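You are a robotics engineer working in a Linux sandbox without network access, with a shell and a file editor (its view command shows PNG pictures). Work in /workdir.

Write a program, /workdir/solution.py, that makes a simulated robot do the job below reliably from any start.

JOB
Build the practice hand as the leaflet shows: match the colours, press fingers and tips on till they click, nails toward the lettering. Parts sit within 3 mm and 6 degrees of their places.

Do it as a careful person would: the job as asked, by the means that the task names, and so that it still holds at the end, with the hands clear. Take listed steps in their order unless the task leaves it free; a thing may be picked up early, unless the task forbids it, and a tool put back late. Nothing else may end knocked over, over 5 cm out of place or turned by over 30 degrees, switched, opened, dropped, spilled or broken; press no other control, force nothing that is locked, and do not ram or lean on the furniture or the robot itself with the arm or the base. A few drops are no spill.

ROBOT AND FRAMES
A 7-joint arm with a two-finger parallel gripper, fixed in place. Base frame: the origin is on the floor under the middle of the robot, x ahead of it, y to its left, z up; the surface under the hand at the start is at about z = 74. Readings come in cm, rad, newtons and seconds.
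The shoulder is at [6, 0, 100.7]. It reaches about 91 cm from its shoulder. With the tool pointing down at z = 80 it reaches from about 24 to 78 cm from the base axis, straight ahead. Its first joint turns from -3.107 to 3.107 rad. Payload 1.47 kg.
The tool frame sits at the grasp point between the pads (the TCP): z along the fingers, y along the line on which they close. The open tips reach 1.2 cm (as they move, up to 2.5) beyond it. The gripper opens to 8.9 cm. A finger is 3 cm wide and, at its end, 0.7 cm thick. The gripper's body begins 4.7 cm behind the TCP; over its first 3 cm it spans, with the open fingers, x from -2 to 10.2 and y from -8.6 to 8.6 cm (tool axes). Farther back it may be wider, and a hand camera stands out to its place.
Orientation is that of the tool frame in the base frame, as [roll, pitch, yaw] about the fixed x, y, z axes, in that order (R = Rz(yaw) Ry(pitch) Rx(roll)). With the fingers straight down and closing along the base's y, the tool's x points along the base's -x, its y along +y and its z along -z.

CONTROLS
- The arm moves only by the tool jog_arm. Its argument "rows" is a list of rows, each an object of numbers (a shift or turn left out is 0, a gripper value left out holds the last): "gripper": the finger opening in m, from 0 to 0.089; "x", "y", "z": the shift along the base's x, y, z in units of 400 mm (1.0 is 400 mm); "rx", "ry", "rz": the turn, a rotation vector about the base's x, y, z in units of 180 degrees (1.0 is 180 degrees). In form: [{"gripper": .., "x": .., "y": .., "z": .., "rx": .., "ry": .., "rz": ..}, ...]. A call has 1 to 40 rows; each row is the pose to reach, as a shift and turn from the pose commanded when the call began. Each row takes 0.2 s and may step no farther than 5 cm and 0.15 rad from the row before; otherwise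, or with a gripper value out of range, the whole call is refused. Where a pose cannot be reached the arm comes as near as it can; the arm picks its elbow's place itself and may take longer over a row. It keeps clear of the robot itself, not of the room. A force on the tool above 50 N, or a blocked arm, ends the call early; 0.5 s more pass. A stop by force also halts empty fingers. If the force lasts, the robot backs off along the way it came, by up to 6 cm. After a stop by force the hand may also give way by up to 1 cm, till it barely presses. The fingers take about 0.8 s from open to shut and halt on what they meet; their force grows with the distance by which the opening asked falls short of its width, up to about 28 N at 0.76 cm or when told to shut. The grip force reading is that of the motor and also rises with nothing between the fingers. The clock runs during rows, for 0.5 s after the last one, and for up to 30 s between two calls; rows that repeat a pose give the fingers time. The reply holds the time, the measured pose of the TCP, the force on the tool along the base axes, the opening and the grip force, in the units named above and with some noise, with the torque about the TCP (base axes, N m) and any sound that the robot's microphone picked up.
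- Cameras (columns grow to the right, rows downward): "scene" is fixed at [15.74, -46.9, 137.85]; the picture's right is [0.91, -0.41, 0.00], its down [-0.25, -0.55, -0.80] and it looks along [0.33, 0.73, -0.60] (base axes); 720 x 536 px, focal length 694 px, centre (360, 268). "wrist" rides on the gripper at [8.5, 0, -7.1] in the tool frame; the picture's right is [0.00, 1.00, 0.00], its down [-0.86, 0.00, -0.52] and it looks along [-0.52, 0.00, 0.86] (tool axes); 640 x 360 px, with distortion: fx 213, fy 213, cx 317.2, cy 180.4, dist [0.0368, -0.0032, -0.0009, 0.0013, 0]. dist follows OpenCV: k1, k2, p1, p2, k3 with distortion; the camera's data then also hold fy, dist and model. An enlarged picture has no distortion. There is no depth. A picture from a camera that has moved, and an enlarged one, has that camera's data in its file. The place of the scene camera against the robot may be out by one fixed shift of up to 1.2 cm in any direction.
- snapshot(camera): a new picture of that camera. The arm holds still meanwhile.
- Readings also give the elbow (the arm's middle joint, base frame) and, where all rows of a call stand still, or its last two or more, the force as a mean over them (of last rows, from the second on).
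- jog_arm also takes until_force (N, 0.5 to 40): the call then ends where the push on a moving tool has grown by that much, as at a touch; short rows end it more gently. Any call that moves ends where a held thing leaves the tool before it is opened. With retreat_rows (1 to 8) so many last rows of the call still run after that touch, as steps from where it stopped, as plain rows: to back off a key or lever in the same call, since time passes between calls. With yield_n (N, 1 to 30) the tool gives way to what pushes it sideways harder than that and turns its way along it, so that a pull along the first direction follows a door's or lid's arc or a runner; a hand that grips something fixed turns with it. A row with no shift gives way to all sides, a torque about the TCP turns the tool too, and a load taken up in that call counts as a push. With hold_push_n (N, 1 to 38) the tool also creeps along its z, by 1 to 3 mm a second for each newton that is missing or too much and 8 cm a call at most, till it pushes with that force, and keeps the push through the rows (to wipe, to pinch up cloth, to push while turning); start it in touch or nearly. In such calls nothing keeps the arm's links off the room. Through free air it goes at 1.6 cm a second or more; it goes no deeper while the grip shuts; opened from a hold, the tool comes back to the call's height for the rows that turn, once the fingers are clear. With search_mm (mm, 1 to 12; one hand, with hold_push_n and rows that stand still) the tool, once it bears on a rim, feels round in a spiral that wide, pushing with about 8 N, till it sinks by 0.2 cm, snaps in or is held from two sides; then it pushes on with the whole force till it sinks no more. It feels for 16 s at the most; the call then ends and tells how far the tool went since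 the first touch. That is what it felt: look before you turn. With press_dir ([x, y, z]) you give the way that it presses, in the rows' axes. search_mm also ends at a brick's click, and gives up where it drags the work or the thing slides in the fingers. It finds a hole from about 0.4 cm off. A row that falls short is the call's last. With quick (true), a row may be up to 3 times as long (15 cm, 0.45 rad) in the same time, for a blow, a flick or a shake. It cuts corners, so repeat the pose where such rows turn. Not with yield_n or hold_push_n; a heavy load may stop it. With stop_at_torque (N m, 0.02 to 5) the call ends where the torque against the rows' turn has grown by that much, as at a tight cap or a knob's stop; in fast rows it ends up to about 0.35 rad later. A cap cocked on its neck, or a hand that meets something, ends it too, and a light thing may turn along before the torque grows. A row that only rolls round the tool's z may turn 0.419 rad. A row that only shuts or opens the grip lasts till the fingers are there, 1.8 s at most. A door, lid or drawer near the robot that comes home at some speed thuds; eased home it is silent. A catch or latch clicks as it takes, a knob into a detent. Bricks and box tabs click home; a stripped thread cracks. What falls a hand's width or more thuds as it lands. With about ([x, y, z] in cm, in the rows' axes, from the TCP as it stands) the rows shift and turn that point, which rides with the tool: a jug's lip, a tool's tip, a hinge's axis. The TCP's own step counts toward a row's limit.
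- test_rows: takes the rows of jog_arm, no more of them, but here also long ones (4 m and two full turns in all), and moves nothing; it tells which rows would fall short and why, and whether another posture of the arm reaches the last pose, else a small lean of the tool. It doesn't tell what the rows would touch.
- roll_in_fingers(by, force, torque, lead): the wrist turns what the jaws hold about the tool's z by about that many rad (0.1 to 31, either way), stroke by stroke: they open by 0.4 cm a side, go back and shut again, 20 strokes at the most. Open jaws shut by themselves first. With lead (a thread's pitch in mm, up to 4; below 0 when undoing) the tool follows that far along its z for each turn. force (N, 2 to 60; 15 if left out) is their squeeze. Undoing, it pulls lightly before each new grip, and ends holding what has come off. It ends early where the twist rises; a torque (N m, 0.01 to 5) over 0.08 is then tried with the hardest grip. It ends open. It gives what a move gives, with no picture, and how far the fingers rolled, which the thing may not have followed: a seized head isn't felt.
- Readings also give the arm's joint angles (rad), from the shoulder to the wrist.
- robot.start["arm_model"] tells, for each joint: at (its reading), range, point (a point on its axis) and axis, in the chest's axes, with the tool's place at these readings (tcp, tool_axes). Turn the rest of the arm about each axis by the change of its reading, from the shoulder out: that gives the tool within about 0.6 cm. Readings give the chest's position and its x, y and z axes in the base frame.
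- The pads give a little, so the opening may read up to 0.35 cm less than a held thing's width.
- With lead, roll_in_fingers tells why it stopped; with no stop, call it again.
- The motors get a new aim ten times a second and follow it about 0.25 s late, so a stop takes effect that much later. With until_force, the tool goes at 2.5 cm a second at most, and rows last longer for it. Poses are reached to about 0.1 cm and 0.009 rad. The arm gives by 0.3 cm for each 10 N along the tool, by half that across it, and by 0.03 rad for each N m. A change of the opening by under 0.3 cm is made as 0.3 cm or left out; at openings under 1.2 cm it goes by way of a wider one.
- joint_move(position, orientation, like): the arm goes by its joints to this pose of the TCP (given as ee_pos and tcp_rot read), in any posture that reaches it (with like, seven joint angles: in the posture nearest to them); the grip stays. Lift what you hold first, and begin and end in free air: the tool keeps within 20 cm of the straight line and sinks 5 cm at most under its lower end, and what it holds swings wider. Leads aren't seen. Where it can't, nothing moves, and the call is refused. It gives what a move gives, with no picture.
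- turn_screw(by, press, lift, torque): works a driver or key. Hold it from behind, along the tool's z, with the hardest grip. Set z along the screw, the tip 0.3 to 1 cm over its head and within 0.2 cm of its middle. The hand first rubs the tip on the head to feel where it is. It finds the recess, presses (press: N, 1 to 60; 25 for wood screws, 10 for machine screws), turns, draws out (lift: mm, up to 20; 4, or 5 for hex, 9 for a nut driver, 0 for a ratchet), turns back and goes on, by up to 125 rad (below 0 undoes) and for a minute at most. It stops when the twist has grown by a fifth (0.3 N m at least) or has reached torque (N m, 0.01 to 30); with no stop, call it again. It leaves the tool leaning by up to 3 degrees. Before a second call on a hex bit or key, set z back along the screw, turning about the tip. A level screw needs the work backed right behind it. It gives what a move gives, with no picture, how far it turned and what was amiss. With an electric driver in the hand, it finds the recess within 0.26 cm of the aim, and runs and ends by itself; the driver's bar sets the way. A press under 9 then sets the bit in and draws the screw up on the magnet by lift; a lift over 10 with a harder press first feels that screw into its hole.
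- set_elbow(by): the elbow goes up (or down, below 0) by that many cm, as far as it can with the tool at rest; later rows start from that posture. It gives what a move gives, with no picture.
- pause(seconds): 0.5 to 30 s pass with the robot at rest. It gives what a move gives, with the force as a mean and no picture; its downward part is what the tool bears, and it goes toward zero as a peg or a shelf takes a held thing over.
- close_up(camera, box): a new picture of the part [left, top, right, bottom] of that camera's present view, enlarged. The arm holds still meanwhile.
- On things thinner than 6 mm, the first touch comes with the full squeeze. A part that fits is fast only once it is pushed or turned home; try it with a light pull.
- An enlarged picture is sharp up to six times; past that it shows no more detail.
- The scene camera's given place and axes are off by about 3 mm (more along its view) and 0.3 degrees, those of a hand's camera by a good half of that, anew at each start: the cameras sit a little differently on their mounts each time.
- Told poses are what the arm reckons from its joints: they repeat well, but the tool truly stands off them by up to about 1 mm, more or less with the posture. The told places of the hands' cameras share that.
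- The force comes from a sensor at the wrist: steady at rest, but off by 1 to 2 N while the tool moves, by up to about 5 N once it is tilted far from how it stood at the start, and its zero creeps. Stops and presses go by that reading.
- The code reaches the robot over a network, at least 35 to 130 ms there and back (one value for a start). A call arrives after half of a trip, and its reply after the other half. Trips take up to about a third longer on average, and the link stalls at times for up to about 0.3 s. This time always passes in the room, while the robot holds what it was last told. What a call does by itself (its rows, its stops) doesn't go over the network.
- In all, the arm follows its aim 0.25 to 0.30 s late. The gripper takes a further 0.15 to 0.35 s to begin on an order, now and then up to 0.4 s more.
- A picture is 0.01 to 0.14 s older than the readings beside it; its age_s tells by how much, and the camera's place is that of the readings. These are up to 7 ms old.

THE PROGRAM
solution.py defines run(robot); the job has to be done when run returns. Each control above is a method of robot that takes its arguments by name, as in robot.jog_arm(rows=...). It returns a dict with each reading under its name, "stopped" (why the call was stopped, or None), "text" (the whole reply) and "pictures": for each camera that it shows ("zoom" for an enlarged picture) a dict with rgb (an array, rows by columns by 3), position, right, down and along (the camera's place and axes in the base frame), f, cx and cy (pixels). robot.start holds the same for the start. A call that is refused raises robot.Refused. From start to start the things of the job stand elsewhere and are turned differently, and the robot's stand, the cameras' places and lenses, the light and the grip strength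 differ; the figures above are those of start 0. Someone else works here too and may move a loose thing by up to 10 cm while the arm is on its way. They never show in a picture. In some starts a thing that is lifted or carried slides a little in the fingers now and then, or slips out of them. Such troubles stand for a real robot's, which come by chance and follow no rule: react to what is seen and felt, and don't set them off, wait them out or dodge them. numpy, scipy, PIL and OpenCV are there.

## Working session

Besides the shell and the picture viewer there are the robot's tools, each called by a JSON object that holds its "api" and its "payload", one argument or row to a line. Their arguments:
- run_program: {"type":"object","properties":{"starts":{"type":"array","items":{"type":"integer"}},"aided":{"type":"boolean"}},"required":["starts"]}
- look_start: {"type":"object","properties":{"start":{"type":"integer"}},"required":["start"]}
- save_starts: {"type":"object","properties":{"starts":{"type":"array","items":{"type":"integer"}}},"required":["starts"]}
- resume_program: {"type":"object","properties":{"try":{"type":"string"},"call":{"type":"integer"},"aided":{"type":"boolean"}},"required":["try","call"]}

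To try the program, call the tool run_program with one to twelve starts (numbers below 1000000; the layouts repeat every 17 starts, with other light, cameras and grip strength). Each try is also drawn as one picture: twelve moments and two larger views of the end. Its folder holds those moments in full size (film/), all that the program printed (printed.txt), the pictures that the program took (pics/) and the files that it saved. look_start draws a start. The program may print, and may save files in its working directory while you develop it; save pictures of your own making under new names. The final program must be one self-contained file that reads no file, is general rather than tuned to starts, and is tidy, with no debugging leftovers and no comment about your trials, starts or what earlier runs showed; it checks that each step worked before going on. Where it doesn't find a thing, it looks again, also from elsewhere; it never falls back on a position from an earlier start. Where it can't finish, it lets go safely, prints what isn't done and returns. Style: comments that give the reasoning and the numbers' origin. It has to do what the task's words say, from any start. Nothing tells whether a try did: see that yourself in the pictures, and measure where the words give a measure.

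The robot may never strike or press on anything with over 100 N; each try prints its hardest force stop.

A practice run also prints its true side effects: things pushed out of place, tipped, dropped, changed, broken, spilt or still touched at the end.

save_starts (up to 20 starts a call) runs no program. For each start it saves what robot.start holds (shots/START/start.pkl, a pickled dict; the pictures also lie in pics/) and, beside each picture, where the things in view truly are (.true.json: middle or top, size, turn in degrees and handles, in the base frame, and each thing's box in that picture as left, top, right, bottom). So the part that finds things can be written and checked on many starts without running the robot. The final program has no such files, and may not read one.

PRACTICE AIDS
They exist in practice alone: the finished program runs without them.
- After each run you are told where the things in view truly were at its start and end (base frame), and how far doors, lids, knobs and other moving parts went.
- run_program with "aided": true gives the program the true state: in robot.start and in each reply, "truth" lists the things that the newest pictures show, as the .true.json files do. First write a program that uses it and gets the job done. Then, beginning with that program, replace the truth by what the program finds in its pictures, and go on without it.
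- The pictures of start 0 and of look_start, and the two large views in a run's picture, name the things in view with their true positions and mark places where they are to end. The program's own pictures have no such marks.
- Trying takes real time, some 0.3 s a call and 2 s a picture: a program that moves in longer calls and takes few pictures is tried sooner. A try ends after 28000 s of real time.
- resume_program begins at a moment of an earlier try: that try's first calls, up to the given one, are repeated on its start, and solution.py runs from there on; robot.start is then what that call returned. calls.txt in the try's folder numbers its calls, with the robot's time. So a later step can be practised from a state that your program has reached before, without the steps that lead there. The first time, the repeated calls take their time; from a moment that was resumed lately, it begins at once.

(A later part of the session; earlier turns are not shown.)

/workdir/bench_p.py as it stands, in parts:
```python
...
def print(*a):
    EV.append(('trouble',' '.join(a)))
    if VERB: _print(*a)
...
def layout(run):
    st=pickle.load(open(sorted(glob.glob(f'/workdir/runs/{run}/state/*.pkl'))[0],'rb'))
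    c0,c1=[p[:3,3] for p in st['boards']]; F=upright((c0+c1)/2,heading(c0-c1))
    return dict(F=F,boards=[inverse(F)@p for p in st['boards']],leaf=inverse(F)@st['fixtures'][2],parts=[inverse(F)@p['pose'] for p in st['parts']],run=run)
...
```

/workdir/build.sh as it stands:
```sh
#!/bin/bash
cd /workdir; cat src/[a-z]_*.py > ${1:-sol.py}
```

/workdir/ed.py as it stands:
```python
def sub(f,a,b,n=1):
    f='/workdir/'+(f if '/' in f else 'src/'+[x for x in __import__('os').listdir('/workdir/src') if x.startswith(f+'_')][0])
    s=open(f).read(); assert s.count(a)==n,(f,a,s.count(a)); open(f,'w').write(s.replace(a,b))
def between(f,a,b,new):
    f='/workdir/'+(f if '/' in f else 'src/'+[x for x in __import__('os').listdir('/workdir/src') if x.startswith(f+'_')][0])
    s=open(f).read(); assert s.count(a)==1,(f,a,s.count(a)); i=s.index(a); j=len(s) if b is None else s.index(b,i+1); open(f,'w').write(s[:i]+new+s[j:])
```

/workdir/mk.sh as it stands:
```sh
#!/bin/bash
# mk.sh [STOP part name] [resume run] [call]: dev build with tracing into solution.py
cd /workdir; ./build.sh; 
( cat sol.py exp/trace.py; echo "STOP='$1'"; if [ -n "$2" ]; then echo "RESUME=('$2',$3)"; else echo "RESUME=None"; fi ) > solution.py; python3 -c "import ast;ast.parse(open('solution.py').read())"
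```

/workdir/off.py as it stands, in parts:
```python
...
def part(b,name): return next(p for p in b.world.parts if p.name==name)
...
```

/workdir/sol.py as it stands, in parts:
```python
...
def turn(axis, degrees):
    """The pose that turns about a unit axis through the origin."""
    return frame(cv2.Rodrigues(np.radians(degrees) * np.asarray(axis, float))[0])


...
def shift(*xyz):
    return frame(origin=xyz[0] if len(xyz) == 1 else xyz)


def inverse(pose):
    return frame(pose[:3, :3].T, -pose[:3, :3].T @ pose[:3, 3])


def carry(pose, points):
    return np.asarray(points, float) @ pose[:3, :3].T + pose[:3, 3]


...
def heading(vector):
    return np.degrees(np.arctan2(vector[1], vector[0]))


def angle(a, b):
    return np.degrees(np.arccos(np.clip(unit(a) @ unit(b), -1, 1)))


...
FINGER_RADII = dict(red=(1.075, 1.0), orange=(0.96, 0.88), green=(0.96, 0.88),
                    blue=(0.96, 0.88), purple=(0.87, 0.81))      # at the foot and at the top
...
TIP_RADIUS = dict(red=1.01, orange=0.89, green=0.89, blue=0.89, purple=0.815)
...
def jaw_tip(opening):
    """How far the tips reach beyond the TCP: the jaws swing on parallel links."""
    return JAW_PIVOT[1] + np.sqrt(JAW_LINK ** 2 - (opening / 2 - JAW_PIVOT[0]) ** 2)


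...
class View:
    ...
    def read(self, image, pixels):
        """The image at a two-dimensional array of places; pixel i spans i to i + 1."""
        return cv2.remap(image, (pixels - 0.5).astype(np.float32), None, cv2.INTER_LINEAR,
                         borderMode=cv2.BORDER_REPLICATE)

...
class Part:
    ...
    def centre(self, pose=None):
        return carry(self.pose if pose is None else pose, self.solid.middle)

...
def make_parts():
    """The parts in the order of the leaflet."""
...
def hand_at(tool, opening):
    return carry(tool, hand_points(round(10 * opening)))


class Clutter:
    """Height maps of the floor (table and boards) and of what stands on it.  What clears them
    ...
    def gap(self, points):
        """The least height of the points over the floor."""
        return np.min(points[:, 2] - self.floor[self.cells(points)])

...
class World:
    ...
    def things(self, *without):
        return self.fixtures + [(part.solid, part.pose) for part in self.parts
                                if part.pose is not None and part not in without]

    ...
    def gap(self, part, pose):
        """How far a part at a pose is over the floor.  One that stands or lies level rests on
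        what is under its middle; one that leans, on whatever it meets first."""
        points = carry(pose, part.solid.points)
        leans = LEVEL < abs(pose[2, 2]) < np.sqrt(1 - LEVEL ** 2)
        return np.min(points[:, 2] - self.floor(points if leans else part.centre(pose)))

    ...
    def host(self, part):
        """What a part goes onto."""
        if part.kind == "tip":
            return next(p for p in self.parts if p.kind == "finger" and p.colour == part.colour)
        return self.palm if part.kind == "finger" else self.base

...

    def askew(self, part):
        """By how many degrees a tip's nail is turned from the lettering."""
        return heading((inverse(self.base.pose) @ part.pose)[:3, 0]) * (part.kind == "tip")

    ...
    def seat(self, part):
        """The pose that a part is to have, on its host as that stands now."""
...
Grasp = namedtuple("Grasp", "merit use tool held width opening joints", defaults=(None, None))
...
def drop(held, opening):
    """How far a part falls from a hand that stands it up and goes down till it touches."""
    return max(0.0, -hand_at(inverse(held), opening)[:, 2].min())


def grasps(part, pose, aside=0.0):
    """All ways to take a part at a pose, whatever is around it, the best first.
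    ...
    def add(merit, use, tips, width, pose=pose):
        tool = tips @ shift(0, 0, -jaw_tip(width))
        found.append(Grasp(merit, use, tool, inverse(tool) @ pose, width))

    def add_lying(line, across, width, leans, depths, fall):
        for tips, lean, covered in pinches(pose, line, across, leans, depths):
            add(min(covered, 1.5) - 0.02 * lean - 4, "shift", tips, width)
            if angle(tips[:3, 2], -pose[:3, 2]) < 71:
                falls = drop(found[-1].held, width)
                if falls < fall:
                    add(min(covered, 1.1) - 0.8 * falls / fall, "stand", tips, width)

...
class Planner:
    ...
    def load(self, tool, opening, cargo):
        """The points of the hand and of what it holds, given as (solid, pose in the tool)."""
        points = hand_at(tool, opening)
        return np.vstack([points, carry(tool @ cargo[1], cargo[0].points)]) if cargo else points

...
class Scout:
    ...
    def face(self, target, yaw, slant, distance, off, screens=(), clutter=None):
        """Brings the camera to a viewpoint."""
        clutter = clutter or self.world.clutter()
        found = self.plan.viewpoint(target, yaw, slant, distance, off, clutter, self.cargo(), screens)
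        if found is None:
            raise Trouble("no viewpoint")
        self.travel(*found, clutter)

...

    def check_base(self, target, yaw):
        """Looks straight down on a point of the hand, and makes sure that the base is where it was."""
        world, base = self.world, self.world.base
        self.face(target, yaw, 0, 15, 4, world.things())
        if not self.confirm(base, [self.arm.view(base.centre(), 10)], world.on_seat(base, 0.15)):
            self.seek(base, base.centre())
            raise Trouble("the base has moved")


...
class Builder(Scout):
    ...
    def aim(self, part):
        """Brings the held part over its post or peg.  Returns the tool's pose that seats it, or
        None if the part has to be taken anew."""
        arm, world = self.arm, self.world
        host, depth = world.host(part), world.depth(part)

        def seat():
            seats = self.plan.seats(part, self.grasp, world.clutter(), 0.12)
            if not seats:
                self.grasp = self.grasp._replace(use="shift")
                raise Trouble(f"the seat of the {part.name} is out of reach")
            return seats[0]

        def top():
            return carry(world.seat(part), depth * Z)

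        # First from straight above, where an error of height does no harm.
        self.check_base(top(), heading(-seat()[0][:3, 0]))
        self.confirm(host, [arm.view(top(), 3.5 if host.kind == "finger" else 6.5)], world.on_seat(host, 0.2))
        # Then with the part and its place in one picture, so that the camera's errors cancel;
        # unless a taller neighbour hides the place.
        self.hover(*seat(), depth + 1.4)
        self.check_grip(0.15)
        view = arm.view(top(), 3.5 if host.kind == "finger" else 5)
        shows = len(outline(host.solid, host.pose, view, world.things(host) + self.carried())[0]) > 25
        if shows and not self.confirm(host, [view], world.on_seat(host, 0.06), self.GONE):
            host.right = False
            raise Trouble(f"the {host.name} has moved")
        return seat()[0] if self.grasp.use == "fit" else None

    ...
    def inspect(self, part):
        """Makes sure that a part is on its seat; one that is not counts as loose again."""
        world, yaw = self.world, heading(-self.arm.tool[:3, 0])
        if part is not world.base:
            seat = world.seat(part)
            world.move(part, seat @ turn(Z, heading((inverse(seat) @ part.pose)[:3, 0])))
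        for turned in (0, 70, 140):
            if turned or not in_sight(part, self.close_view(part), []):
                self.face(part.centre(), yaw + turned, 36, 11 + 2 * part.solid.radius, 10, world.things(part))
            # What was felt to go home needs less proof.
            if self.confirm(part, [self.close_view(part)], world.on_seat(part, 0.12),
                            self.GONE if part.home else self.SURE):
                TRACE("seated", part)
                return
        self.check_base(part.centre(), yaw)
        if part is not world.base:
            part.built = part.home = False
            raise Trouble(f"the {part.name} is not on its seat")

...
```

```bash
cd /workdir && for r in $(ls runs | grep -E "^(019|027|028)"); do echo "## $r"; grep -E " grasp .* stand|set down" runs/$r/log.txt | awk '/grasp/{g=$0} /set down/{print substr(g,1,95), "|", $5,$6,$7; g=""}' ; done | cut -c1-140
```

```text
## 019_start0
125 t138 grasp red finger stand merit -0.70 lean 50 camz -0.76 w 2.14 open 2.70 q [-0.3 0.3 0.0 | [0.01 0.05 -0.03]
168 t196 grasp red finger stand merit 0.30 lean 28 camz -0.47 w 2.14 open 3.33 q [0.2 0.4 -0.0  | [0.03 -0.05 0.03]
228 t269 grasp red tip stand merit -0.06 lean 25 camz -0.43 w 2.12 open 3.32 q [-0.1 0.4 -0.0 2 | [-0.01 0.04 0.05]
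290 t345 grasp orange finger stand merit 0.70 lean 37 camz -0.60 w 1.90 open 3.10 q [0.3 0.1 0. | [0.01 0.01 -0.02]
349 t420 grasp green finger stand merit 0.69 lean 31 camz -0.51 w 1.90 open 3.10 q [-0.0 0.6 -0 | [0.07 -0.05 -0.02]
485 t588 grasp orange tip stand merit -0.07 lean 27 camz -0.46 w 1.88 open 3.08 q [-0.3 0.3 -0. | [0.05 -0.03 0.02]
518 t633 grasp orange tip stand merit -0.55 lean 26 camz -0.44 w 1.88 open 3.08 q [0.4 0.5 -0.0 | [0.03 0.02 0.01]
 | [-0.03 -0.00 0.07]
 | [0.01 0.02 0.04]
 | [0.04 0.01 0.09]
 | [0.02 0.05 0.06]
 | [0.09 -0.04 0.01]
 | [-0.03 -0.04 0.10]
 | [0.02 -0.03 0.11]
 | [0.04 -0.01 -0.02]
## 019_start9
120 t136 grasp red finger stand merit 0.27 lean 29 camz -0.48 w 2.14 open 3.33 q [0.9 0.6 0.0 1 | [-0.04 0.04 0.04]
 | [-0.01 -0.01 -0.01]
206 t244 grasp red tip stand merit -0.08 lean 29 camz -0.49 w 2.12 open 3.32 q [1.4 0.8 0.0 1.5 | [-0.02 0.02 0.03]
269 t321 grasp orange finger stand merit 0.71 lean 26 camz -0.44 w 1.90 open 3.10 q [0.8 0.9 0. | [0.03 0.07 -0.09]
332 t405 grasp green finger stand merit 0.69 lean 25 camz -0.42 w 1.90 open 3.10 q [1.0 0.6 -0. | [-0.04 0.06 0.19]
392 t478 grasp blue finger stand merit 0.72 lean 26 camz -0.43 w 1.90 open 3.10 q [0.7 0.5 0.0  | [-0.01 0.01 -0.05]
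450 t552 grasp purple finger stand merit 0.27 lean 27 camz -0.46 w 1.74 open 2.94 q [0.8 0.3 -0 | [-0.01 -0.03 0.01]
512 t629 grasp orange tip stand merit -0.37 lean 27 camz -0.45 w 1.88 open 3.08 q [0.9 0.6 0.0  | [0.02 0.01 0.02]
575 t710 grasp green tip stand merit -0.07 lean 27 camz -0.46 w 1.88 open 3.08 q [0.8 0.6 -0.0  | [0.07 0.01 -0.01]
653 t800 grasp blue tip stand merit -0.38 lean 27 camz -0.45 w 1.88 open 3.08 q [1.2 0.2 -0.1 2 | [-0.00 -0.05 -0.00]
722 t883 grasp purple tip stand merit -0.06 lean 26 camz -0.44 w 1.73 open 2.93 q [0.9 0.7 -0.0 | [-0.08 0.02 -0.04]
## 027_start13
## 027_start15
 | [-0.00 0.02 -0.07]
146 t162 grasp red finger stand merit 0.06 lean 28 camz -0.47 w 2.14 open 3.33 q [0.5 0.7 0.1 1 | [-0.02 0.02 0.02]
 | [-0.03 0.03 -0.02]
239 t273 grasp red tip stand merit -0.07 lean 28 camz -0.46 w 2.12 open 3.32 q [0.9 0.9 -0.0 1. | [0.00 0.02 -0.11]
 | [0.02 0.04 -0.05]
334 t388 grasp orange finger stand merit 0.68 lean 26 camz -0.44 w 1.90 open 3.10 q [1.0 1.1 -0 | [0.06 0.03 0.06]
 | [0.04 0.02 -0.11]
515 t584 grasp green finger stand merit 0.69 lean 31 camz -0.51 w 1.90 open 3.10 q [0.9 0.9 -0. | [-0.00 0.01 0.10]
581 t663 grasp blue finger stand merit 0.72 lean 31 camz -0.51 w 1.90 open 3.10 q [0.6 0.8 0.0  | [0.05 0.01 -0.03]
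648 t747 grasp purple finger stand merit 0.48 lean 27 camz -0.45 w 1.74 open 2.94 q [0.4 0.6 -0 | [0.02 0.01 -0.04]
718 t840 grasp orange tip stand merit -0.15 lean 27 camz -0.45 w 1.88 open 3.08 q [0.8 0.7 -0.0 | [0.09 0.03 0.10]
789 t926 grasp green tip stand merit -0.24 lean 27 camz -0.45 w 1.88 open 3.08 q [0.7 0.8 -0.0  | [-0.01 -0.04 0.02]
 | [0.04 -0.01 -0.05]
886 t1052 grasp blue tip stand merit -0.11 lean 25 camz -0.43 w 1.88 open 3.08 q [1.1 0.8 -0.1  | [-0.04 -0.02 0.03]
958 t1149 grasp purple tip stand merit -0.36 lean 26 camz -0.44 w 1.73 open 2.93 q [0.5 1.0 -0. | [-0.02 0.03 0.05]
 | [-0.02 0.02 -0.10]
 | [0.02 0.02 -0.07]
## 027_start4
130 t131 grasp red finger stand merit 0.34 lean 29 camz -0.48 w 2.14 open 3.33 q [0.7 0.7 0.0 1 | [0.01 0.02 0.05]
 | [-0.04 0.04 -0.14]
 | [-0.03 0.04 -0.03]
 | [-0.02 -0.01 -0.02]
316 t314 grasp red tip stand merit -0.05 lean 27 camz -0.46 w 2.12 open 3.32 q [1.5 0.7 0.0 1.7 | [-0.03 0.04 0.06]
 | [0.02 0.03 -0.06]
414 t433 grasp orange finger stand merit -0.08 lean 37 camz -0.60 w 1.90 open 3.10 q [1.3 0.3 0 | [0.02 0.03 -0.03]
480 t517 grasp green finger stand merit 0.17 lean 47 camz -0.73 w 1.90 open 3.10 q [1.0 -0.0 -0 | [-0.02 -0.00 0.11]
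544 t591 grasp blue finger stand merit 0.69 lean 26 camz -0.44 w 1.90 open 3.10 q [0.8 0.5 -0.0 | [0.01 0.04 0.05]
613 t673 grasp purple finger stand merit 0.69 lean 32 camz -0.53 w 1.74 open 2.94 q [0.6 0.6 -0 | [-0.01 0.02 0.00]
679 t754 grasp orange tip stand merit -1.12 lean 47 camz -0.74 w 1.88 open 3.08 q [0.5 0.2 0.1  | [-0.08 0.02 0.09]
742 t825 grasp green tip stand merit -0.07 lean 26 camz -0.44 w 1.88 open 3.08 q [0.8 0.3 -0.0  | [-0.06 0.02 0.01]
806 t895 grasp blue tip stand merit -0.04 lean 28 camz -0.47 w 1.88 open 3.08 q [1.2 0.3 0.0 2. | [-0.01 0.05 0.06]
 | [0.03 -0.02 -0.09]
898 t996 grasp purple tip stand merit -0.29 lean 46 camz -0.72 w 1.73 open 2.93 q [1.5 0.6 0.0  | [0.05 -0.01 0.10]
 | [0.06 -0.00 -0.04]
 | [-0.02 0.06 -0.06]
## 027_start6
 | [0.02 -0.02 -0.04]
 | [-0.02 0.04 -0.11]
 | [0.04 0.03 -0.10]
208 t240 grasp red finger stand merit 0.19 lean 27 camz -0.46 w 2.14 open 3.33 q [1.1 0.4 0.0 2 | [-0.08 0.01 0.05]
 | [-0.01 0.03 -0.03]
304 t350 grasp red tip stand merit -0.11 lean 26 camz -0.43 w 2.12 open 3.32 q [1.1 0.8 -0.1 1. | [-0.04 0.09 0.03]
371 t430 grasp orange finger stand merit 0.33 lean 26 camz -0.43 w 1.90 open 3.10 q [1.0 0.3 0. | [-0.07 0.09 -0.01]
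434 t504 grasp green finger stand merit 0.70 lean 30 camz -0.50 w 1.90 open 3.10 q [1.0 0.5 -0. | [0.00 0.05 0.00]
503 t591 grasp blue finger stand merit 0.69 lean 30 camz -0.50 w 1.90 open 3.10 q [0.5 0.5 -0.0 | [0.05 -0.01 0.05]
569 t672 grasp purple finger stand merit 0.26 lean 26 camz -0.44 w 1.74 open 2.54 q [0.8 0.7 0. | [0.01 0.00 -0.01]
634 t755 grasp orange tip stand merit -0.81 lean 47 camz -0.73 w 1.88 open 3.08 q [0.7 0.2 0.1  | [-0.04 0.02 0.14]
701 t834 grasp green tip stand merit -0.18 lean 31 camz -0.51 w 1.88 open 3.08 q [1.1 0.7 0.0 1 | [0.09 -0.04 0.05]
768 t919 grasp blue tip stand merit -0.29 lean 46 camz 0.72 w 1.88 open 3.08 q [0.7 0.7 0.2 1.8 | [-0.08 0.00 0.14]
835 t1001 grasp purple tip stand merit -0.30 lean 46 camz -0.72 w 1.73 open 2.93 q [0.4 0.6 0.0 | [-0.00 0.05 0.12]
## 028_start1
124 t131 grasp red finger stand merit -0.68 lean 39 camz -0.62 w 2.14 open 3.33 q [1.0 0.3 -0.1 | [0.02 0.03 0.09]
187 t202 grasp red tip stand merit -0.27 lean 27 camz -0.45 w 2.12 open 3.32 q [1.2 0.4 0.0 2.2 | [-0.06 -0.02 0.25]
245 t262 grasp red tip stand merit -1.15 lean 38 camz -0.62 w 2.12 open 3.32 q [0.8 0.4 -0.1 2. | [0.01 -0.01 0.17]
312 t336 grasp orange finger stand merit 0.51 lean 26 camz -0.44 w 1.90 open 2.70 q [1.3 0.5 0. | [-0.01 -0.03 0.03]
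 | [0.04 0.00 0.05]
407 t451 grasp green finger stand merit 0.67 lean 31 camz -0.51 w 1.90 open 3.10 q [1.2 0.7 -0. | [-0.03 0.05 -0.07]
472 t528 grasp blue finger stand merit 0.71 lean 31 camz -0.51 w 1.90 open 3.10 q [0.7 0.6 -0.0 | [-0.01 0.01 -0.05]
536 t602 grasp purple finger stand merit 0.61 lean 32 camz -0.53 w 1.74 open 2.94 q [0.9 1.1 0. | [-0.03 -0.00 0.01]
 | [-0.00 0.09 0.03]
630 t710 grasp orange tip stand merit -0.05 lean 27 camz -0.46 w 1.88 open 3.08 q [0.9 0.5 0.0  | [-0.03 -0.03 0.08]
 | [0.01 0.03 -0.02]
729 t821 grasp green tip stand merit -0.08 lean 28 camz -0.46 w 1.88 open 3.08 q [1.0 0.2 0.0 2 | [0.02 0.01 0.07]
 | [-0.02 0.06 0.08]
825 t931 grasp blue tip stand merit -0.82 lean 33 camz -0.54 w 1.88 open 3.08 q [0.9 0.2 -0.0 2 | [-0.03 0.08 0.09]
897 t1018 grasp purple tip stand merit -0.35 lean 26 camz -0.44 w 1.73 open 2.93 q [0.9 0.8 0.0 | [0.02 -0.02 0.09]
## 028_start13
 | [0.05 0.09 0.01]
134 t142 grasp palm stand merit -1.24 lean 59 camz 0.86 w 7.40 open 8.80 q [1.5 0.7 0.3 2.0 -2. | [-0.04 0.04 -0.50]
 | [0.09 0.04 -0.03]
199 t219 grasp palm stand merit -0.23 lean 59 camz 0.85 w 7.40 open 8.80 q [1.2 0.6 -0.2 2.0 -1 | [0.00 0.05 -0.11]
 | [0.00 0.04 -0.02]
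 | [0.11 0.02 -0.11]
315 t345 grasp palm stand merit -0.44 lean 59 camz 0.86 w 7.40 open 8.80 q [1.1 1.0 -0.2 1.4 -0 | [0.02 0.05 -0.10]
 | [0.05 -0.03 -0.03]
419 t467 grasp palm stand merit -1.50 lean 64 camz 0.89 w 7.40 open 8.80 q [0.5 1.1 0.7 1.5 1.1 | [0.03 0.07 -0.30]
 | [0.00 0.07 -0.04]
483 t553 grasp palm stand merit -0.55 lean 59 camz 0.85 w 7.40 open 8.80 q [0.9 0.8 0.0 1.7 1.7 | [0.04 0.03 -0.05]
530 t602 grasp palm stand merit -0.14 lean 64 camz 0.90 w 7.40 open 8.80 q [-0.0 0.9 0.2 1.6 0. | [0.08 0.01 -0.02]
 | [0.03 -0.01 -0.03]
634 t709 grasp red finger stand merit 0.34 lean 28 camz -0.47 w 2.14 open 3.33 q [0.6 0.9 -0.0  | [0.02 -0.01 0.01]
804 t887 grasp red tip stand merit -0.08 lean 26 camz -0.43 w 2.12 open 3.32 q [0.2 0.3 -0.0 2. | [-0.01 -0.03 0.02]
 | [-0.07 -0.22 1.00]
 | [0.03 0.04 0.07]
905 t1005 grasp orange finger stand merit 0.33 lean 26 camz -0.43 w 1.90 open 3.10 q [0.6 0.4 0 | [0.04 0.00 -0.04]
972 t1089 grasp green finger stand merit 0.72 lean 30 camz -0.51 w 1.90 open 3.10 q [0.9 0.7 0. | [-0.04 0.04 0.00]
 | [0.00 0.01 -0.04]
1069 t1203 grasp blue finger stand merit 0.70 lean 26 camz -0.43 w 1.90 open 3.10 q [0.8 0.7 0. | [0.08 0.05 -0.06]
1137 t1287 grasp purple finger stand merit 0.09 lean 31 camz -0.52 w 1.74 open 2.94 q [1.0 0.3  | [-0.04 0.01 0.03]
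1204 t1365 grasp orange tip stand merit -0.64 lean 32 camz -0.52 w 1.88 open 2.68 q [0.8 1.0 -0 | [0.02 0.09 0.03]
1275 t1452 grasp green tip stand merit -0.36 lean 38 camz -0.61 w 1.88 open 3.08 q [0.4 1.2 -0. | [0.04 0.07 0.06]
 | [0.03 -0.01 -0.01]
1373 t1567 grasp blue tip stand merit -0.05 lean 27 camz -0.46 w 1.88 open 3.08 q [0.7 0.8 0.0  | [-0.02 0.00 0.02]
 | [-0.03 0.03 -0.04]
1472 t1690 grasp purple tip stand merit -0.74 lean 26 camz -0.43 w 1.73 open 2.93 q [0.7 0.4 -0 | [-0.03 -0.00 0.01]
1507 t1730 grasp purple tip stand merit -0.49 lean 45 camz -0.71 w 1.73 open 2.93 q [0.4 0.4 0. | [0.08 -0.01 0.11]
## 028_start5
 | [-0.01 0.03 0.33]
 | [-0.06 -0.00 -0.02]
175 t198 grasp red finger stand merit 0.30 lean 28 camz -0.47 w 2.14 open 3.33 q [0.8 0.9 -0.1  | [-0.01 -0.01 0.11]
246 t281 grasp red tip stand merit -0.06 lean 28 camz -0.47 w 2.12 open 3.32 q [0.5 0.9 -0.0 1. | [0.02 0.01 0.14]
315 t368 grasp orange finger stand merit 0.50 lean 26 camz -0.44 w 1.90 open 3.10 q [0.8 0.5 0. | [-0.00 0.00 0.13]
379 t444 grasp green finger stand merit 0.66 lean 19 camz -0.33 w 1.90 open 3.10 q [1.0 1.0 -0. | [0.00 0.01 0.03]
452 t542 grasp blue finger stand merit -0.09 lean 46 camz -0.72 w 1.90 open 3.10 q [0.4 0.3 0.1 | [0.06 0.12 0.24]
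517 t621 grasp purple finger stand merit 0.65 lean 27 camz -0.45 w 1.74 open 2.94 q [0.7 1.1 -0 | [-0.03 -0.01 0.06]
590 t718 grasp orange tip stand merit -0.25 lean 28 camz -0.47 w 1.88 open 3.08 q [0.8 0.3 -0.0 | [-0.01 0.02 0.09]
661 t808 grasp green tip stand merit -0.10 lean 28 camz -0.47 w 1.88 open 3.08 q [0.7 0.8 0.0 1 | [-0.00 -0.01 0.18]
732 t895 grasp blue tip stand merit -0.23 lean 38 camz -0.62 w 1.88 open 3.08 q [0.8 0.9 -0.0 1 | [-0.09 -0.01 0.16]
801 t979 grasp purple tip stand merit -0.08 lean 27 camz -0.45 w 1.73 open 2.93 q [0.5 0.8 -0.0 | [-0.05 0.03 0.15]
## 028_start8
 | [-0.03 0.05 -0.04]
164 t176 grasp red finger stand merit 0.23 lean 23 camz -0.39 w 2.14 open 3.33 q [0.8 0.4 -0.0  | [-0.02 0.06 0.03]
229 t249 grasp red tip stand merit -0.09 lean 26 camz -0.44 w 2.12 open 3.32 q [0.9 0.4 0.0 2.1 | [-0.05 0.03 0.02]
293 t319 grasp orange finger stand merit 0.71 lean 26 camz -0.44 w 1.90 open 3.10 q [0.7 1.0 0. | [0.00 0.01 0.02]
359 t396 grasp green finger stand merit 0.45 lean 12 camz -0.20 w 1.90 open 3.10 q [1.3 0.3 -0. | [0.01 0.06 -0.07]
423 t471 grasp blue finger stand merit 0.69 lean 31 camz -0.51 w 1.90 open 3.10 q [0.9 0.6 0.0  | [-0.05 0.00 -0.08]
488 t544 grasp purple finger stand merit 0.47 lean 27 camz -0.45 w 1.74 open 2.94 q [0.8 0.5 0. | [0.03 0.00 -0.03]
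 | [0.09 -0.06 -0.05]
578 t642 grasp orange tip stand merit -0.13 lean 27 camz -0.45 w 1.88 open 3.08 q [1.4 0.5 0.0  | [-0.10 0.03 0.05]
661 t736 grasp green tip stand merit -0.25 lean 38 camz -0.61 w 1.88 open 3.08 q [0.4 0.4 0.0 2 | [-0.09 -0.04 0.10]
728 t812 grasp blue tip stand merit -0.07 lean 26 camz -0.44 w 1.88 open 3.08 q [0.8 0.2 -0.1 2 | [-0.04 -0.06 0.08]
794 t886 grasp purple tip stand merit -0.08 lean 26 camz -0.44 w 1.73 open 2.93 q [0.8 0.6 -0.0 | [-0.02 0.01 0.07]
829 t926 grasp purple tip stand merit -0.29 lean 46 camz -0.72 w 1.73 open 2.93 q [0.3 0.5 0.0  | [-0.01 -0.03 0.13]
```

```bash
cd /workdir && ./build.sh && cat > /tmp/falls.py <<'E'
import glob,pickle,re,os
from sol import *
import sol
parts={p.name:p for p in make_parts()}
for r in sorted(glob.glob('runs/019_*')+glob.glob('runs/02[78]_*')):
    log=open(r+'/log.txt').read().split('\n')
    for f in sorted(glob.glob(r+'/state/*.pkl'),key=lambda f:int(os.path.basename(f)[:-4])):
        st=pickle.load(open(f,'rb'))
        if st['holds'] and 'tip' in st['holds'] and st['grasp'][1]=='stand':
            g=Grasp(*st['grasp']); n=st['n']
            pts=hand_at(inverse(g.held),g.width)
            nxt=[l for l in log if l[:1].isdigit() and int(l.split()[0])>n and (' confirm '+st['holds'] in l or ' cfm '+st['holds'] in l)]
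            lean=angle(g.held[:3,2],-Z)
            tipz=carry(inverse(g.held),[[x,0,jaw_tip(g.width)] for x in (-1.5,1.5)])
            print(r[5:],n,st['holds'][:6],'drop %.2f'%drop(g.held,g.width),'hand %.0f'%lean,np.round(tipz[:,2],1),'|',re.sub(r'.* tip q','q',nxt[0])[:100] if nxt else '')
E
./x /tmp/falls.py; sed -n 1,208p src/b_shapes.py | sed -n 60,208p
```

```text
027_start15 245 red ti drop 0.67 hand 65 [-0.7  2. ] | q 0.93 v1 moved [-0.10 0.15 0.01] 2.0 T(0) d[0.07 0.01 0.03] tilt 0/0 yaw 73/77
027_start15 724 orange drop 0.73 hand 65 [-0.8  1.9] | q 0.97 v1 moved [-0.02 -0.11 0.01] 0.6 T(0) d[-0.03 -0.03 0.04] tilt 0/0 yaw -75/-76
027_start15 796 green  drop 0.67 hand 65 [-0.7  2. ] | q 0.89 v1 moved [0.41 0.24 0.00] 5.6 T(0) d[-0.09 -0.01 0.03] tilt 0/0 yaw -114/-128
027_start15 892 blue t drop 0.66 hand 66 [-0.7  2.1] | q 0.89 v1 moved [-0.01 0.08 0.00] 2.3 T(0) d[0.02 -0.02 0.02] tilt 0/0 yaw 28/32
027_start15 964 purple drop 0.69 hand 66 [-0.7  2. ] | q 0.89 v1 moved [0.24 -0.02 -0.00] 2.6 T(0) d[0.03 -0.07 0.02] tilt 0/0 yaw -47/-44
027_start4 322 red ti drop 0.71 hand 65 [-0.7  2. ] | q 0.88 v1 moved [0.02 0.01 0.01] 2.1 T(0) d[0.02 -0.11 0.03] tilt 0/0 yaw 2/3
027_start4 685 orange drop 0.79 hand 45 [-0.9  1.2] | q 0.95 v1 moved [0.07 -0.14 0.02] 1.6 T(0) d[-0.01 -0.08 0.04] tilt 0/0 yaw -133/-132
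027_start4 748 green  drop 0.68 hand 66 [-0.7  2. ] | q 0.91 v1 moved [-0.13 0.00 0.00] 1.7 T(0) d[0.04 -0.12 0.02] tilt 0/0 yaw 179/-177
027_start4 812 blue t drop 0.69 hand 65 [-0.7  2. ] | q 0.90 v1 moved [0.13 -0.07 0.01] 3.1 T(0) d[-0.02 -0.08 0.04] tilt 0/0 yaw 147/150
027_start4 904 purple drop 0.78 hand 45 [-0.9  1.3] | q 0.90 v1 moved [-0.11 -0.03 0.00] 12.4 T(0) d[0.08 -0.08 0.02] tilt 0/0 yaw 13/4
027_start6 310 red ti drop 0.70 hand 65 [-0.7  2. ] | q 0.86 v1 moved [0.06 -0.01 0.02] 2.5 T(0) d[0.06 -0.03 0.04] tilt 0/0 yaw 33/38
027_start6 640 orange drop 0.74 hand 45 [-0.8  1.3] | q 0.96 v1 moved [0.05 -0.17 0.02] 1.9 T(0) d[0.07 -0.01 0.04] tilt 0/0 yaw -103/-103
027_start6 707 green  drop 0.79 hand 60 [-0.8  1.7] | q 0.91 v1 moved [0.04 0.15 0.01] 3.4 T(0) d[-0.00 0.02 0.04] tilt 0/0 yaw -72/-73
027_start6 774 blue t drop 0.76 hand 45 [ 1.3 -0.9] | q 0.88 v1 moved [-0.21 -0.06 0.02] 3.4 T(0) d[-0.03 0.04 0.04] tilt 0/0 yaw 48/43
027_start6 841 purple drop 0.83 hand 44 [-0.9  1.2] | q 0.91 v1 moved [-0.05 -0.07 0.00] 7.4 T(0) d[-0.00 -0.08 0.03] tilt 0/0 yaw 113/122
028_start1 251 red ti drop 0.84 hand 54 [-0.9  1.5] | q 0.85 v1 moved [0.06 0.22 0.01] 4.6 T(0) d[0.03 0.11 0.04] tilt 0/0 yaw -5/1
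028_start1 637 orange drop 0.64 hand 65 [-0.7  2.1] | q 0.90 v1 moved [0.10 0.15 0.01] 2.3 T(0) d[-0.00 0.14 0.03] tilt 0/0 yaw -43/-45
028_start1 735 green  drop 0.69 hand 64 [-0.7  2. ] | q 0.86 v1 moved [-0.35 -0.14 0.01] 4.6 T(0) d[0.17 -0.04 0.03] tilt 0/0 yaw 131/137
028_start1 832 blue t drop 0.76 hand 60 [-0.8  1.8] | q 0.82 v1 moved [0.04 -0.04 0.01] 4.9 T(0) d[0.09 -0.07 0.03] tilt 0/0 yaw 155/148
028_start1 903 purple drop 0.54 hand 65 [-0.6  2.1] | q 0.91 v1 moved [-0.04 0.04 -0.00] 1.1 T(0) d[-0.05 0.12 0.02] tilt 0/0 yaw 164/165
028_start13 706 red ti drop 0.69 hand 64 [-0.7  2. ] | q 0.12 v2 moved [-0.27 -0.49 -0.00] 13.4 T(0) d[-0.26 2.05 0.03] tilt 92/90 yaw 25/13
028_start13 810 red ti drop 0.75 hand 64 [-0.8  1.9] | q 0.87 v1 moved [-0.03 -0.23 0.02] 5.2 T(0) d[-0.04 0.01 0.04] tilt 0/0 yaw 125/121
028_start13 1210 orange drop 0.78 hand 60 [-0.8  1.8] | q 0.87 v1 moved [0.04 -0.05 0.01] 2.3 T(0) d[-0.02 0.04 0.04] tilt 0/0 yaw -42/-42
028_start13 1281 green  drop 0.84 hand 54 [-0.9  1.5] | q 0.86 v1 moved [0.04 -0.06 0.01] 7.3 T(0) d[0.01 0.01 0.04] tilt 0/0 yaw -52/-42
028_start13 1379 blue t drop 0.62 hand 65 [-0.7  2.1] | q 0.86 v1 moved [0.29 0.15 0.02] 5.4 T(0) d[-0.01 -0.03 0.04] tilt 0/0 yaw -66/-63
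028_start13 1478 purple drop 0.68 hand 66 [-0.7  2. ] | q 0.00 v1 moved [-0.00 -0.00 0.00] 0.4 T(0) d[0.29 3.14 1.03] tilt 0/91 yaw -90/-3
028_start13 1513 purple drop 0.78 hand 45 [-0.9  1.3] | q 0.85 v1 moved [0.23 -0.08 0.00] 12.3 T(0) d[0.02 0.06 0.03] tilt 0/0 yaw 117/94
028_start5 252 red ti drop 0.63 hand 65 [-0.7  2. ] | q 0.88 v1 moved [0.13 0.08 0.03] 5.6 T(0) d[0.13 0.05 0.05] tilt 0/0 yaw -80/-75
028_start5 596 orange drop 0.73 hand 65 [-0.8  2. ] | q 0.90 v1 moved [-0.14 -0.37 0.02] 1.0 T(0) d[0.09 -0.03 0.05] tilt 0/0 yaw 179/-178
028_start5 667 green  drop 0.68 hand 65 [-0.7  2. ] | q 0.92 v1 moved [-0.01 -0.08 0.03] 5.5 T(0) d[0.06 -0.02 0.05] tilt 0/0 yaw -95/-90
028_start5 738 blue t drop 0.88 hand 55 [-0.9  1.5] | q 0.85 v1 moved [-0.24 -0.02 0.03] 15.5 T(0) d[0.11 0.07 0.05] tilt 0/0 yaw 31/31
028_start5 808 purple drop 0.69 hand 65 [-0.7  2. ] | q 0.86 v1 moved [0.13 0.17 0.02] 6.3 T(0) d[0.06 0.03 0.04] tilt 0/0 yaw -53/-59
028_start8 235 red ti drop 0.47 hand 65 [-0.5  2.2] | q 0.86 v1 moved [0.12 -0.02 0.01] 2.5 T(0) d[-0.04 -0.06 0.03] tilt 0/0 yaw -77/-74
028_start8 585 orange drop 0.72 hand 65 [-0.8  2. ] | q 0.89 v1 moved [0.08 -0.17 0.01] 2.7 T(0) d[-0.07 0.05 0.03] tilt 0/0 yaw -178/-179
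028_start8 667 green  drop 0.86 hand 55 [-0.9  1.5] | q 0.86 v1 moved [0.11 -0.16 0.01] 10.3 T(0) d[-0.00 -0.05 0.03] tilt 0/0 yaw -100/-94
028_start8 734 blue t drop 0.73 hand 65 [-0.8  2. ] | q 0.87 v1 moved [0.09 -0.12 0.01] 5.8 T(0) d[-0.06 -0.03 0.03] tilt 0/0 yaw -96/-90
028_start8 800 purple drop 0.67 hand 64 [-0.7  2. ] | q 0.00 v1 moved [0.00 -0.00 0.00] 0.2 T(0) d[-1.32 3.75 1.02] tilt 0/91 yaw -75/31
028_start8 835 purple drop 0.75 hand 44 [-0.8  1.3] | q 0.87 v1 moved [-0.00 0.19 -0.01] 4.7 T(0) d[-0.03 0.03 0.02] tilt 0/0 yaw 140/144


def rectangle(a, b, z, normal):
    corners = np.array([[a, b, z], [-a, b, z], [-a, -b, z], [a, -b, z]], float)
    return [(corners[i - 1], corners[i], normal) for i in range(4)]


def peg(colour, x, z, radius=None, height=None):
    radius, height = radius or PEG_RADIUS, height or PEG_HEIGHT
    return colour, np.vstack([oval(z, radius, x=x, count=16),
                              oval(z + height - PEG_CHAMFER[1], radius, x=x, count=16),
                              oval(z + height, radius - PEG_CHAMFER[0], x=x, count=16)])


# The kit's sizes, measured in enlarged pictures.  Each part has its origin in the middle of
# its underside and z up as it is built in; the nails and the lettering face -y.
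COLOURS = ("red", "orange", "green", "blue", "purple")
PEG_RADIUS, PEG_HEIGHT, PEG_CHAMFER = 0.4, 1.1, (0.11, 0.16)
FINGER_LENGTH = dict(red=2.2, orange=4.2, green=5.4, blue=4.7, purple=2.83)
FINGER_RADII = dict(red=(1.075, 1.0), orange=(0.96, 0.88), green=(0.96, 0.88),
                    blue=(0.96, 0.88), purple=(0.87, 0.81))      # at the foot and at the top
FINGER_SWELL = (-0.02, 0.04)           # off that taper at 0.28 and 0.62 of the length
TIP_RADIUS = dict(red=1.01, orange=0.89, green=0.89, blue=0.89, purple=0.815)
TIP_PROFILE = ((0.05, 1.0), (1.5, 0.99), (2.11, 0.886), (2.51, 0.66), (2.73, 0.354))
NAIL_OUTLINE = ((0.94, 0.51), (1.2, 0.76), (1.8, 0.725), (2.6, 0.785), (3.22, 0.63), (3.64, 0.32))
NAIL_RISE, NAIL_BEND, NAIL_THICK = 0.1, 0.585, 0.08
PALM_PEGS = dict(red=(-6.2, 5.6), orange=(-3.3, 9.0), green=(-1.1, 9.0),
                 blue=(1.1, 9.0), purple=(3.3, 9.0))              # x and z of their feet
PALM_PROFILE = ((0.0, 2.5, 1.8), (1.2, 2.46, 1.79), (2.3, 2.7, 1.73), (3.5, 3.26, 1.7),
                (5.3, 4.1, 1.6), (7.55, 4.5, 1.45), (9.0, 4.47, 1.13))     # z and the half axes
PALM_POWER = 2.85
STUMP_PROFILE = ((1.87, -2.2, 0.96, 1.14), (3.55, -4.4, 1.6, 1.35), (4.75, -5.48, 1.6, 1.27),
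                 (5.6, -6.18, 1.13, 1.1))                         # z, x, and the half axes
RING_SIZE, RING_POWER = (2.9, 2.2, 1.4), 2.6
RING_PROFILE = ((0.0, 0.13), (0.3, 0.0), (1.1, 0.0), (1.4, 0.13))          # z and the inset
SLOT = (1.15, 0.55)
BASE_SIZE, BASE_CROWN = (7.75, 6.2, 1.5), 1.8      # its top is domed
POST, POST_CHAMFER = (1.1, 0.5, 5.4), (0.15, 0.22)
BOARD_THICK = 0.8
# The two boards: half sizes, and their pins' places, radius and height.
BOARDS = (((9.5, 12.5), [(x, y) for x in (-6, 0, 6) for y in (7.8, -2.7)]
           + [(x, y) for x in (-3, 3) for y in (2.8, -7.2)], 0.35, 0.8),
          ((9.0, 10.0), [(1.0, 4.5)], 0.5, 1.6))


def finger_solid(colour):
    length, (foot, top) = FINGER_LENGTH[colour], FINGER_RADII[colour]
    waist, knuckle = (oval(s * length, foot + (top - foot) * s + swell)
                      for s, swell in zip((0.28, 0.62), FINGER_SWELL))
    return Solid([("skin", np.vstack([oval(0, foot - 0.04), oval(0.05, foot), waist])),
                  ("skin", np.vstack([waist, knuckle, oval(length - 0.05, top),
                                      oval(length, top - 0.04)])),
                  peg(colour, 0, length)])


def tip_solid(colour):
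    r = TIP_RADIUS[colour]
    body = np.vstack([oval(0, r - 0.04)] + [oval(z, r * k) for z, k in TIP_PROFILE])

    def nail_line(across):
        return [[across * half * r, -r - NAIL_RISE + inner + NAIL_BEND * r * (across * half) ** 2, z]
                for z, half in NAIL_OUTLINE for inner in (0, NAIL_THICK)]

    return Solid([("skin", body)] + loft(colour, [nail_line(t) for t in np.linspace(-1, 1, 5)]))


def palm_solid():
    return Solid(loft("skin", [oval(z, a, b, power=PALM_POWER, count=32)
                               for z, a, b in PALM_PROFILE])
                 + loft("skin", [oval(z, a, b, x) for z, x, a, b in STUMP_PROFILE])
                 + [peg(colour, x, z) for colour, (x, z) in PALM_PEGS.items()])


def ring_solid():
    a, b, height = RING_SIZE
    rings = [oval(z, a - inset, b - inset, power=RING_POWER, count=40) for z, inset in RING_PROFILE]
    # The lower half of the polished rim mirrors what the ring lies on.
    return Solid([("gold", np.vstack(rings))], rectangle(*SLOT, height, Z), lowest=height / 2)


def base_solid():
    a, b, height = BASE_SIZE
    x, y, top = POST
    c, drop = POST_CHAMFER
    disc = np.vstack([oval(0, a - 0.3, b - 0.3, count=64), oval(height, a, b, count=64),
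                      oval(BASE_CROWN, 0.4 * a, 0.4 * b)])
    post = np.vstack([block((-x, x), (-y, y), (BASE_CROWN, top - drop)),
                      block((c - x, x - c), (c - y, y - c), (top,))])
    return Solid([("black", disc), (None, post)],
                 rectangle(x - c, y - c, top, Z) + rectangle(x, y, top - drop, Z))


def board_solid(half_sizes):
    a, b = half_sizes
    return Solid([("board", block((-a, a), (-b, b), (0, BOARD_THICK)))])


def pins_solid(places, radius, height):
    return Solid([(None, peg(None, x, BOARD_THICK, radius, height)[1] + [0, y, 0]) for x, y in places])


def leaflet_solid():
    """A tent card with its origin in the middle of its front edge."""
    return Solid([("white", [(x, y, z) for x in (-21, 21) for y, z in ((0, 0), (13.4, 26.5), (19.3, 0))])])


# The jaws in the tool frame, from enlarged pictures: a rubber pad on a plate with a rib behind.
# Each layer: half width, from and to (out from the pad's face), set-back at the tip, rounding.
JAW_LAYERS = ((1.465, 0.0, 0.2, 0.11, 0.28), (1.58, 0.2, 0.7, 0.0, 0.34), (0.8, 0.7, 1.35, 0.95, 0.02))
JAW_LENGTH, JAW_LINK, JAW_PIVOT = 4.1, 5.45, (0.93, -2.95)


def jaw_tip(opening):
    """How far the tips reach beyond the TCP: the jaws swing on parallel links."""
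    return JAW_PIVOT[1] + np.sqrt(JAW_LINK ** 2 - (opening / 2 - JAW_PIVOT[0]) ** 2)


def jaws_solid(opening):
    tip, pieces = jaw_tip(opening), []
    for side, (half, inner, outer, back, r) in itertools.product((-1, 1), JAW_LAYERS):
        edge = [(half, tip - JAW_LENGTH)] + [(half - r + r * np.cos(t), tip - back - r + r * np.sin(t))
                                             for t in np.radians([0, 30, 60, 90])]
        pieces.append(("black" if half > 1 else None, [(x * sign, side * (opening / 2 + y), z) for x, z in edge
                                 for sign in (-1, 1) for y in (inner, outer)]))
    return Solid(pieces, lowest=tip - 2.5)


def hand_pieces(opening):
    """The rest of the hand in the tool frame, as convex pieces with 2 mm to spare."""
    swing = np.degrees(np.arcsin((opening / 2 - JAW_PIVOT[0]) / JAW_LINK))
    tip, half = jaw_tip(opening), opening / 2
    knuckle = carry(shift(0, 3.5, -8.8) @ turn(X, -swing),
                    [[0, -1.5, 0], [0, 1.3, -0.5], [0, 3.0, 4.4], [0, 2.6, 5.2], [0, -1.5, 6.0]])[:, 1:]
    finger = [(half + 0.3, tip - 3.4), (half + 1.9, tip - 3.4), (half + 3.4, tip - 5.2),
              (half + 0.3, tip - 6.0)]
    links = [np.array([(x, side * y, z) for y, z in profile for x in (-1.6, 1.6)])
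             for side in (-1, 1) for profile in (knuckle, finger)]
    body = np.vstack([block((-2.3, 2.3), (-5.2, 5.2), (-4.5,)), block((-3.9, 3.9), (-5.2, 5.2), (-15,))])
    box = block((-5.6, -3.0), (-1.8, 1.8), (-7.7, -12.1))
    camera = np.array([(x, y, -z) for x, z in ((7.1, 7.4), (9.5, 6.1), (11.1, 8.8), (8.8, 10.2))
                       for y in (-1.6, 1.6)])
    bracket = np.vstack([block((8.5,), (-1, 1), (-8.3, -10.3)), block((3.0,), (-1, 1), (-12, -14.2))])
    flange = np.vstack([oval(z, 4.3, 6.2, count=12) for z in (-15, -19)])
    return links + [body, box, camera, bracket, flange]


def knuckles_solid(opening):
    """The links and the body behind the jaws, which hide a part of the hand camera's view."""
    return Solid([(None, piece) for piece in hand_pieces(opening)[:5]])
```

```bash
cd /workdir && cp -r src src_bak5 && cat > /tmp/e1.py <<'E'
from ed import *
sub('h',"""                    add(min(covered, 1.1) - 0.8 * falls / fall, "stand", tips, width)""",
"""                    # A tip that falls by 7 mm has three times the energy that it needs to topple.
                    add(min(covered, 1.1) - 2 * falls ** 2, "stand", tips, width)""")
sub('i','''    def check_base(self, target, yaw):
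        """Looks straight down on a point of the hand, and makes sure that the base is where it was."""
        world, base = self.world, self.world.base
        self.face(target, yaw, 0, 15, 4, world.things())
''','''    def check_base(self, target, yaw, screens=()):
        """Looks straight down on a point of the hand, and makes sure that the base is where it was."""
        world, base = self.world, self.world.base
        self.face(target, yaw, 0, 15, 4, screens)
''')
sub('j',"self.check_base(top(), heading(-seat()[0][:3, 0]))","self.check_base(top(), heading(-seat()[0][:3, 0]), world.things())")
sub('j','''        self.check_base(part.centre(), yaw)
        if part is not world.base:
            part.built = part.home = False
            raise''','''        self.check_base(carry(part.pose, part.solid.points.max(0) * Z), yaw)
        if part is not world.base:
            world.loosen(part)
            raise''')
sub('g','''    def askew(self, part):''','''    def loosen(self, part):
        """Notes that a part is off its seat; what was built onto it has to be sought."""
        part.built = part.home = part.right = False
        for other in self.parts[1:]:
            if other.built and self.host(other) is part:
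                self.loosen(other)
                other.pose = None

    def askew(self, part):''')
E
./x /tmp/e1.py && ./build.sh && cat > /tmp/g.py <<'E'
from sol import *
for p in make_parts()[3:]:
    r=(TIP_RADIUS[p.colour] if p.kind=='tip' else FINGER_RADII[p.colour][0])
    pose=shift(50,0,74+r)@turn(Y,91)
    c=Clutter([],[],74.0)
    out=[]
    for g in grasps(p,pose):
        if g.use=='stand' and c.gap(hand_at(g.tool,g.width))>0.06:
            d=drop(g.held,g.width)
            out.append('m%.2f d%.2f c%.2f h%.0f'%(g.merit,d,g.merit+2*d*d,angle(g.held[:3,2],-Z)))
    print(p.name,out[:5], [o for o in out if 'h45' in o][:1])
E
./x /tmp/g.py
```

```text
red finger ['m0.81 d0.15 c0.86 h65', 'm0.73 d0.40 c1.05 h65', 'm0.65 d0.23 c0.76 h45', 'm0.65 d0.23 c0.76 h45', 'm0.62 d0.26 c0.76 h60'] ['m0.65 d0.23 c0.76 h45']
red tip ['m0.41 d0.15 c0.46 h65', 'm0.36 d0.40 c0.69 h65', 'm0.14 d0.48 c0.61 h45', 'm0.14 d0.48 c0.61 h45', 'm0.08 d0.51 c0.61 h60'] ['m0.14 d0.48 c0.61 h45']
orange finger ['m1.10 d0.00 c1.10 h65', 'm1.10 d0.00 c1.10 h65', 'm1.10 d0.00 c1.10 h65', 'm1.10 d0.00 c1.10 h65', 'm1.10 d0.00 c1.10 h65'] ['m1.10 d0.00 c1.10 h45']
green finger ['m1.10 d0.00 c1.10 h65', 'm1.10 d0.00 c1.10 h65', 'm1.10 d0.00 c1.10 h65', 'm1.10 d0.00 c1.10 h65', 'm1.10 d0.00 c1.10 h65'] ['m0.99 d0.00 c0.99 h45']
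blue finger ['m1.10 d0.00 c1.10 h65', 'm1.10 d0.00 c1.10 h65', 'm1.10 d0.00 c1.10 h65', 'm1.10 d0.00 c1.10 h65', 'm1.10 d0.00 c1.10 h65'] ['m1.07 d0.00 c1.07 h45']
purple finger ['m1.00 d0.00 c1.00 h54', 'm1.00 d0.00 c1.00 h45', 'm1.00 d0.00 c1.00 h45', 'm0.99 d0.07 c1.00 h54', 'm0.96 d0.15 c1.00 h65'] ['m1.00 d0.00 c1.00 h45']
orange tip ['m0.41 d0.15 c0.46 h65', 'm0.36 d0.40 c0.69 h65', 'm0.14 d0.48 c0.61 h45', 'm0.14 d0.48 c0.61 h45', 'm0.08 d0.51 c0.61 h60'] ['m0.14 d0.48 c0.61 h45']
green tip ['m0.41 d0.15 c0.46 h65', 'm0.36 d0.40 c0.69 h65', 'm0.14 d0.48 c0.61 h45', 'm0.14 d0.48 c0.61 h45', 'm0.08 d0.51 c0.61 h60'] ['m0.14 d0.48 c0.61 h45']
blue tip ['m0.41 d0.15 c0.46 h65', 'm0.36 d0.40 c0.69 h65', 'm0.14 d0.48 c0.61 h45', 'm0.14 d0.48 c0.61 h45', 'm0.08 d0.51 c0.61 h60'] ['m0.14 d0.48 c0.61 h45']
purple tip ['m0.07 d0.48 c0.53 h45', 'm0.07 d0.48 c0.53 h45', 'm-0.19 d0.57 c0.46 h54', 'm-0.24 d0.65 c0.61 h65', 'm-0.31 d0.73 c0.76 h45'] ['m0.07 d0.48 c0.53 h45']
```

```bash
cd /workdir && sed -i 's/min(covered, 1.1) - 2 \* falls \*\* 2/min(covered, 1.1) - 1.4 * falls ** 2/' src/h_plan.py && ./mk.sh "" && grep -n "fall" src/h_plan.py | head -20
```

```text
31:    """How far a part falls from a hand that stands it up and goes down till it touches."""
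44:    def add_lying(line, across, width, leans, depths, fall):
48:                falls = drop(found[-1].held, width)
49:                if falls < fall:
50:                    # A tip that falls by 7 mm has three times the energy that it needs to topple.
51:                    add(min(covered, 1.1) - 1.4 * falls ** 2, "stand", tips, width)
354:        falls = drop(grasp.held, grasp.width) if grasp.use == "stand" else 0.0
363:                tool = shift(falls * Z) @ pose @ inverse(grasp.held)
```

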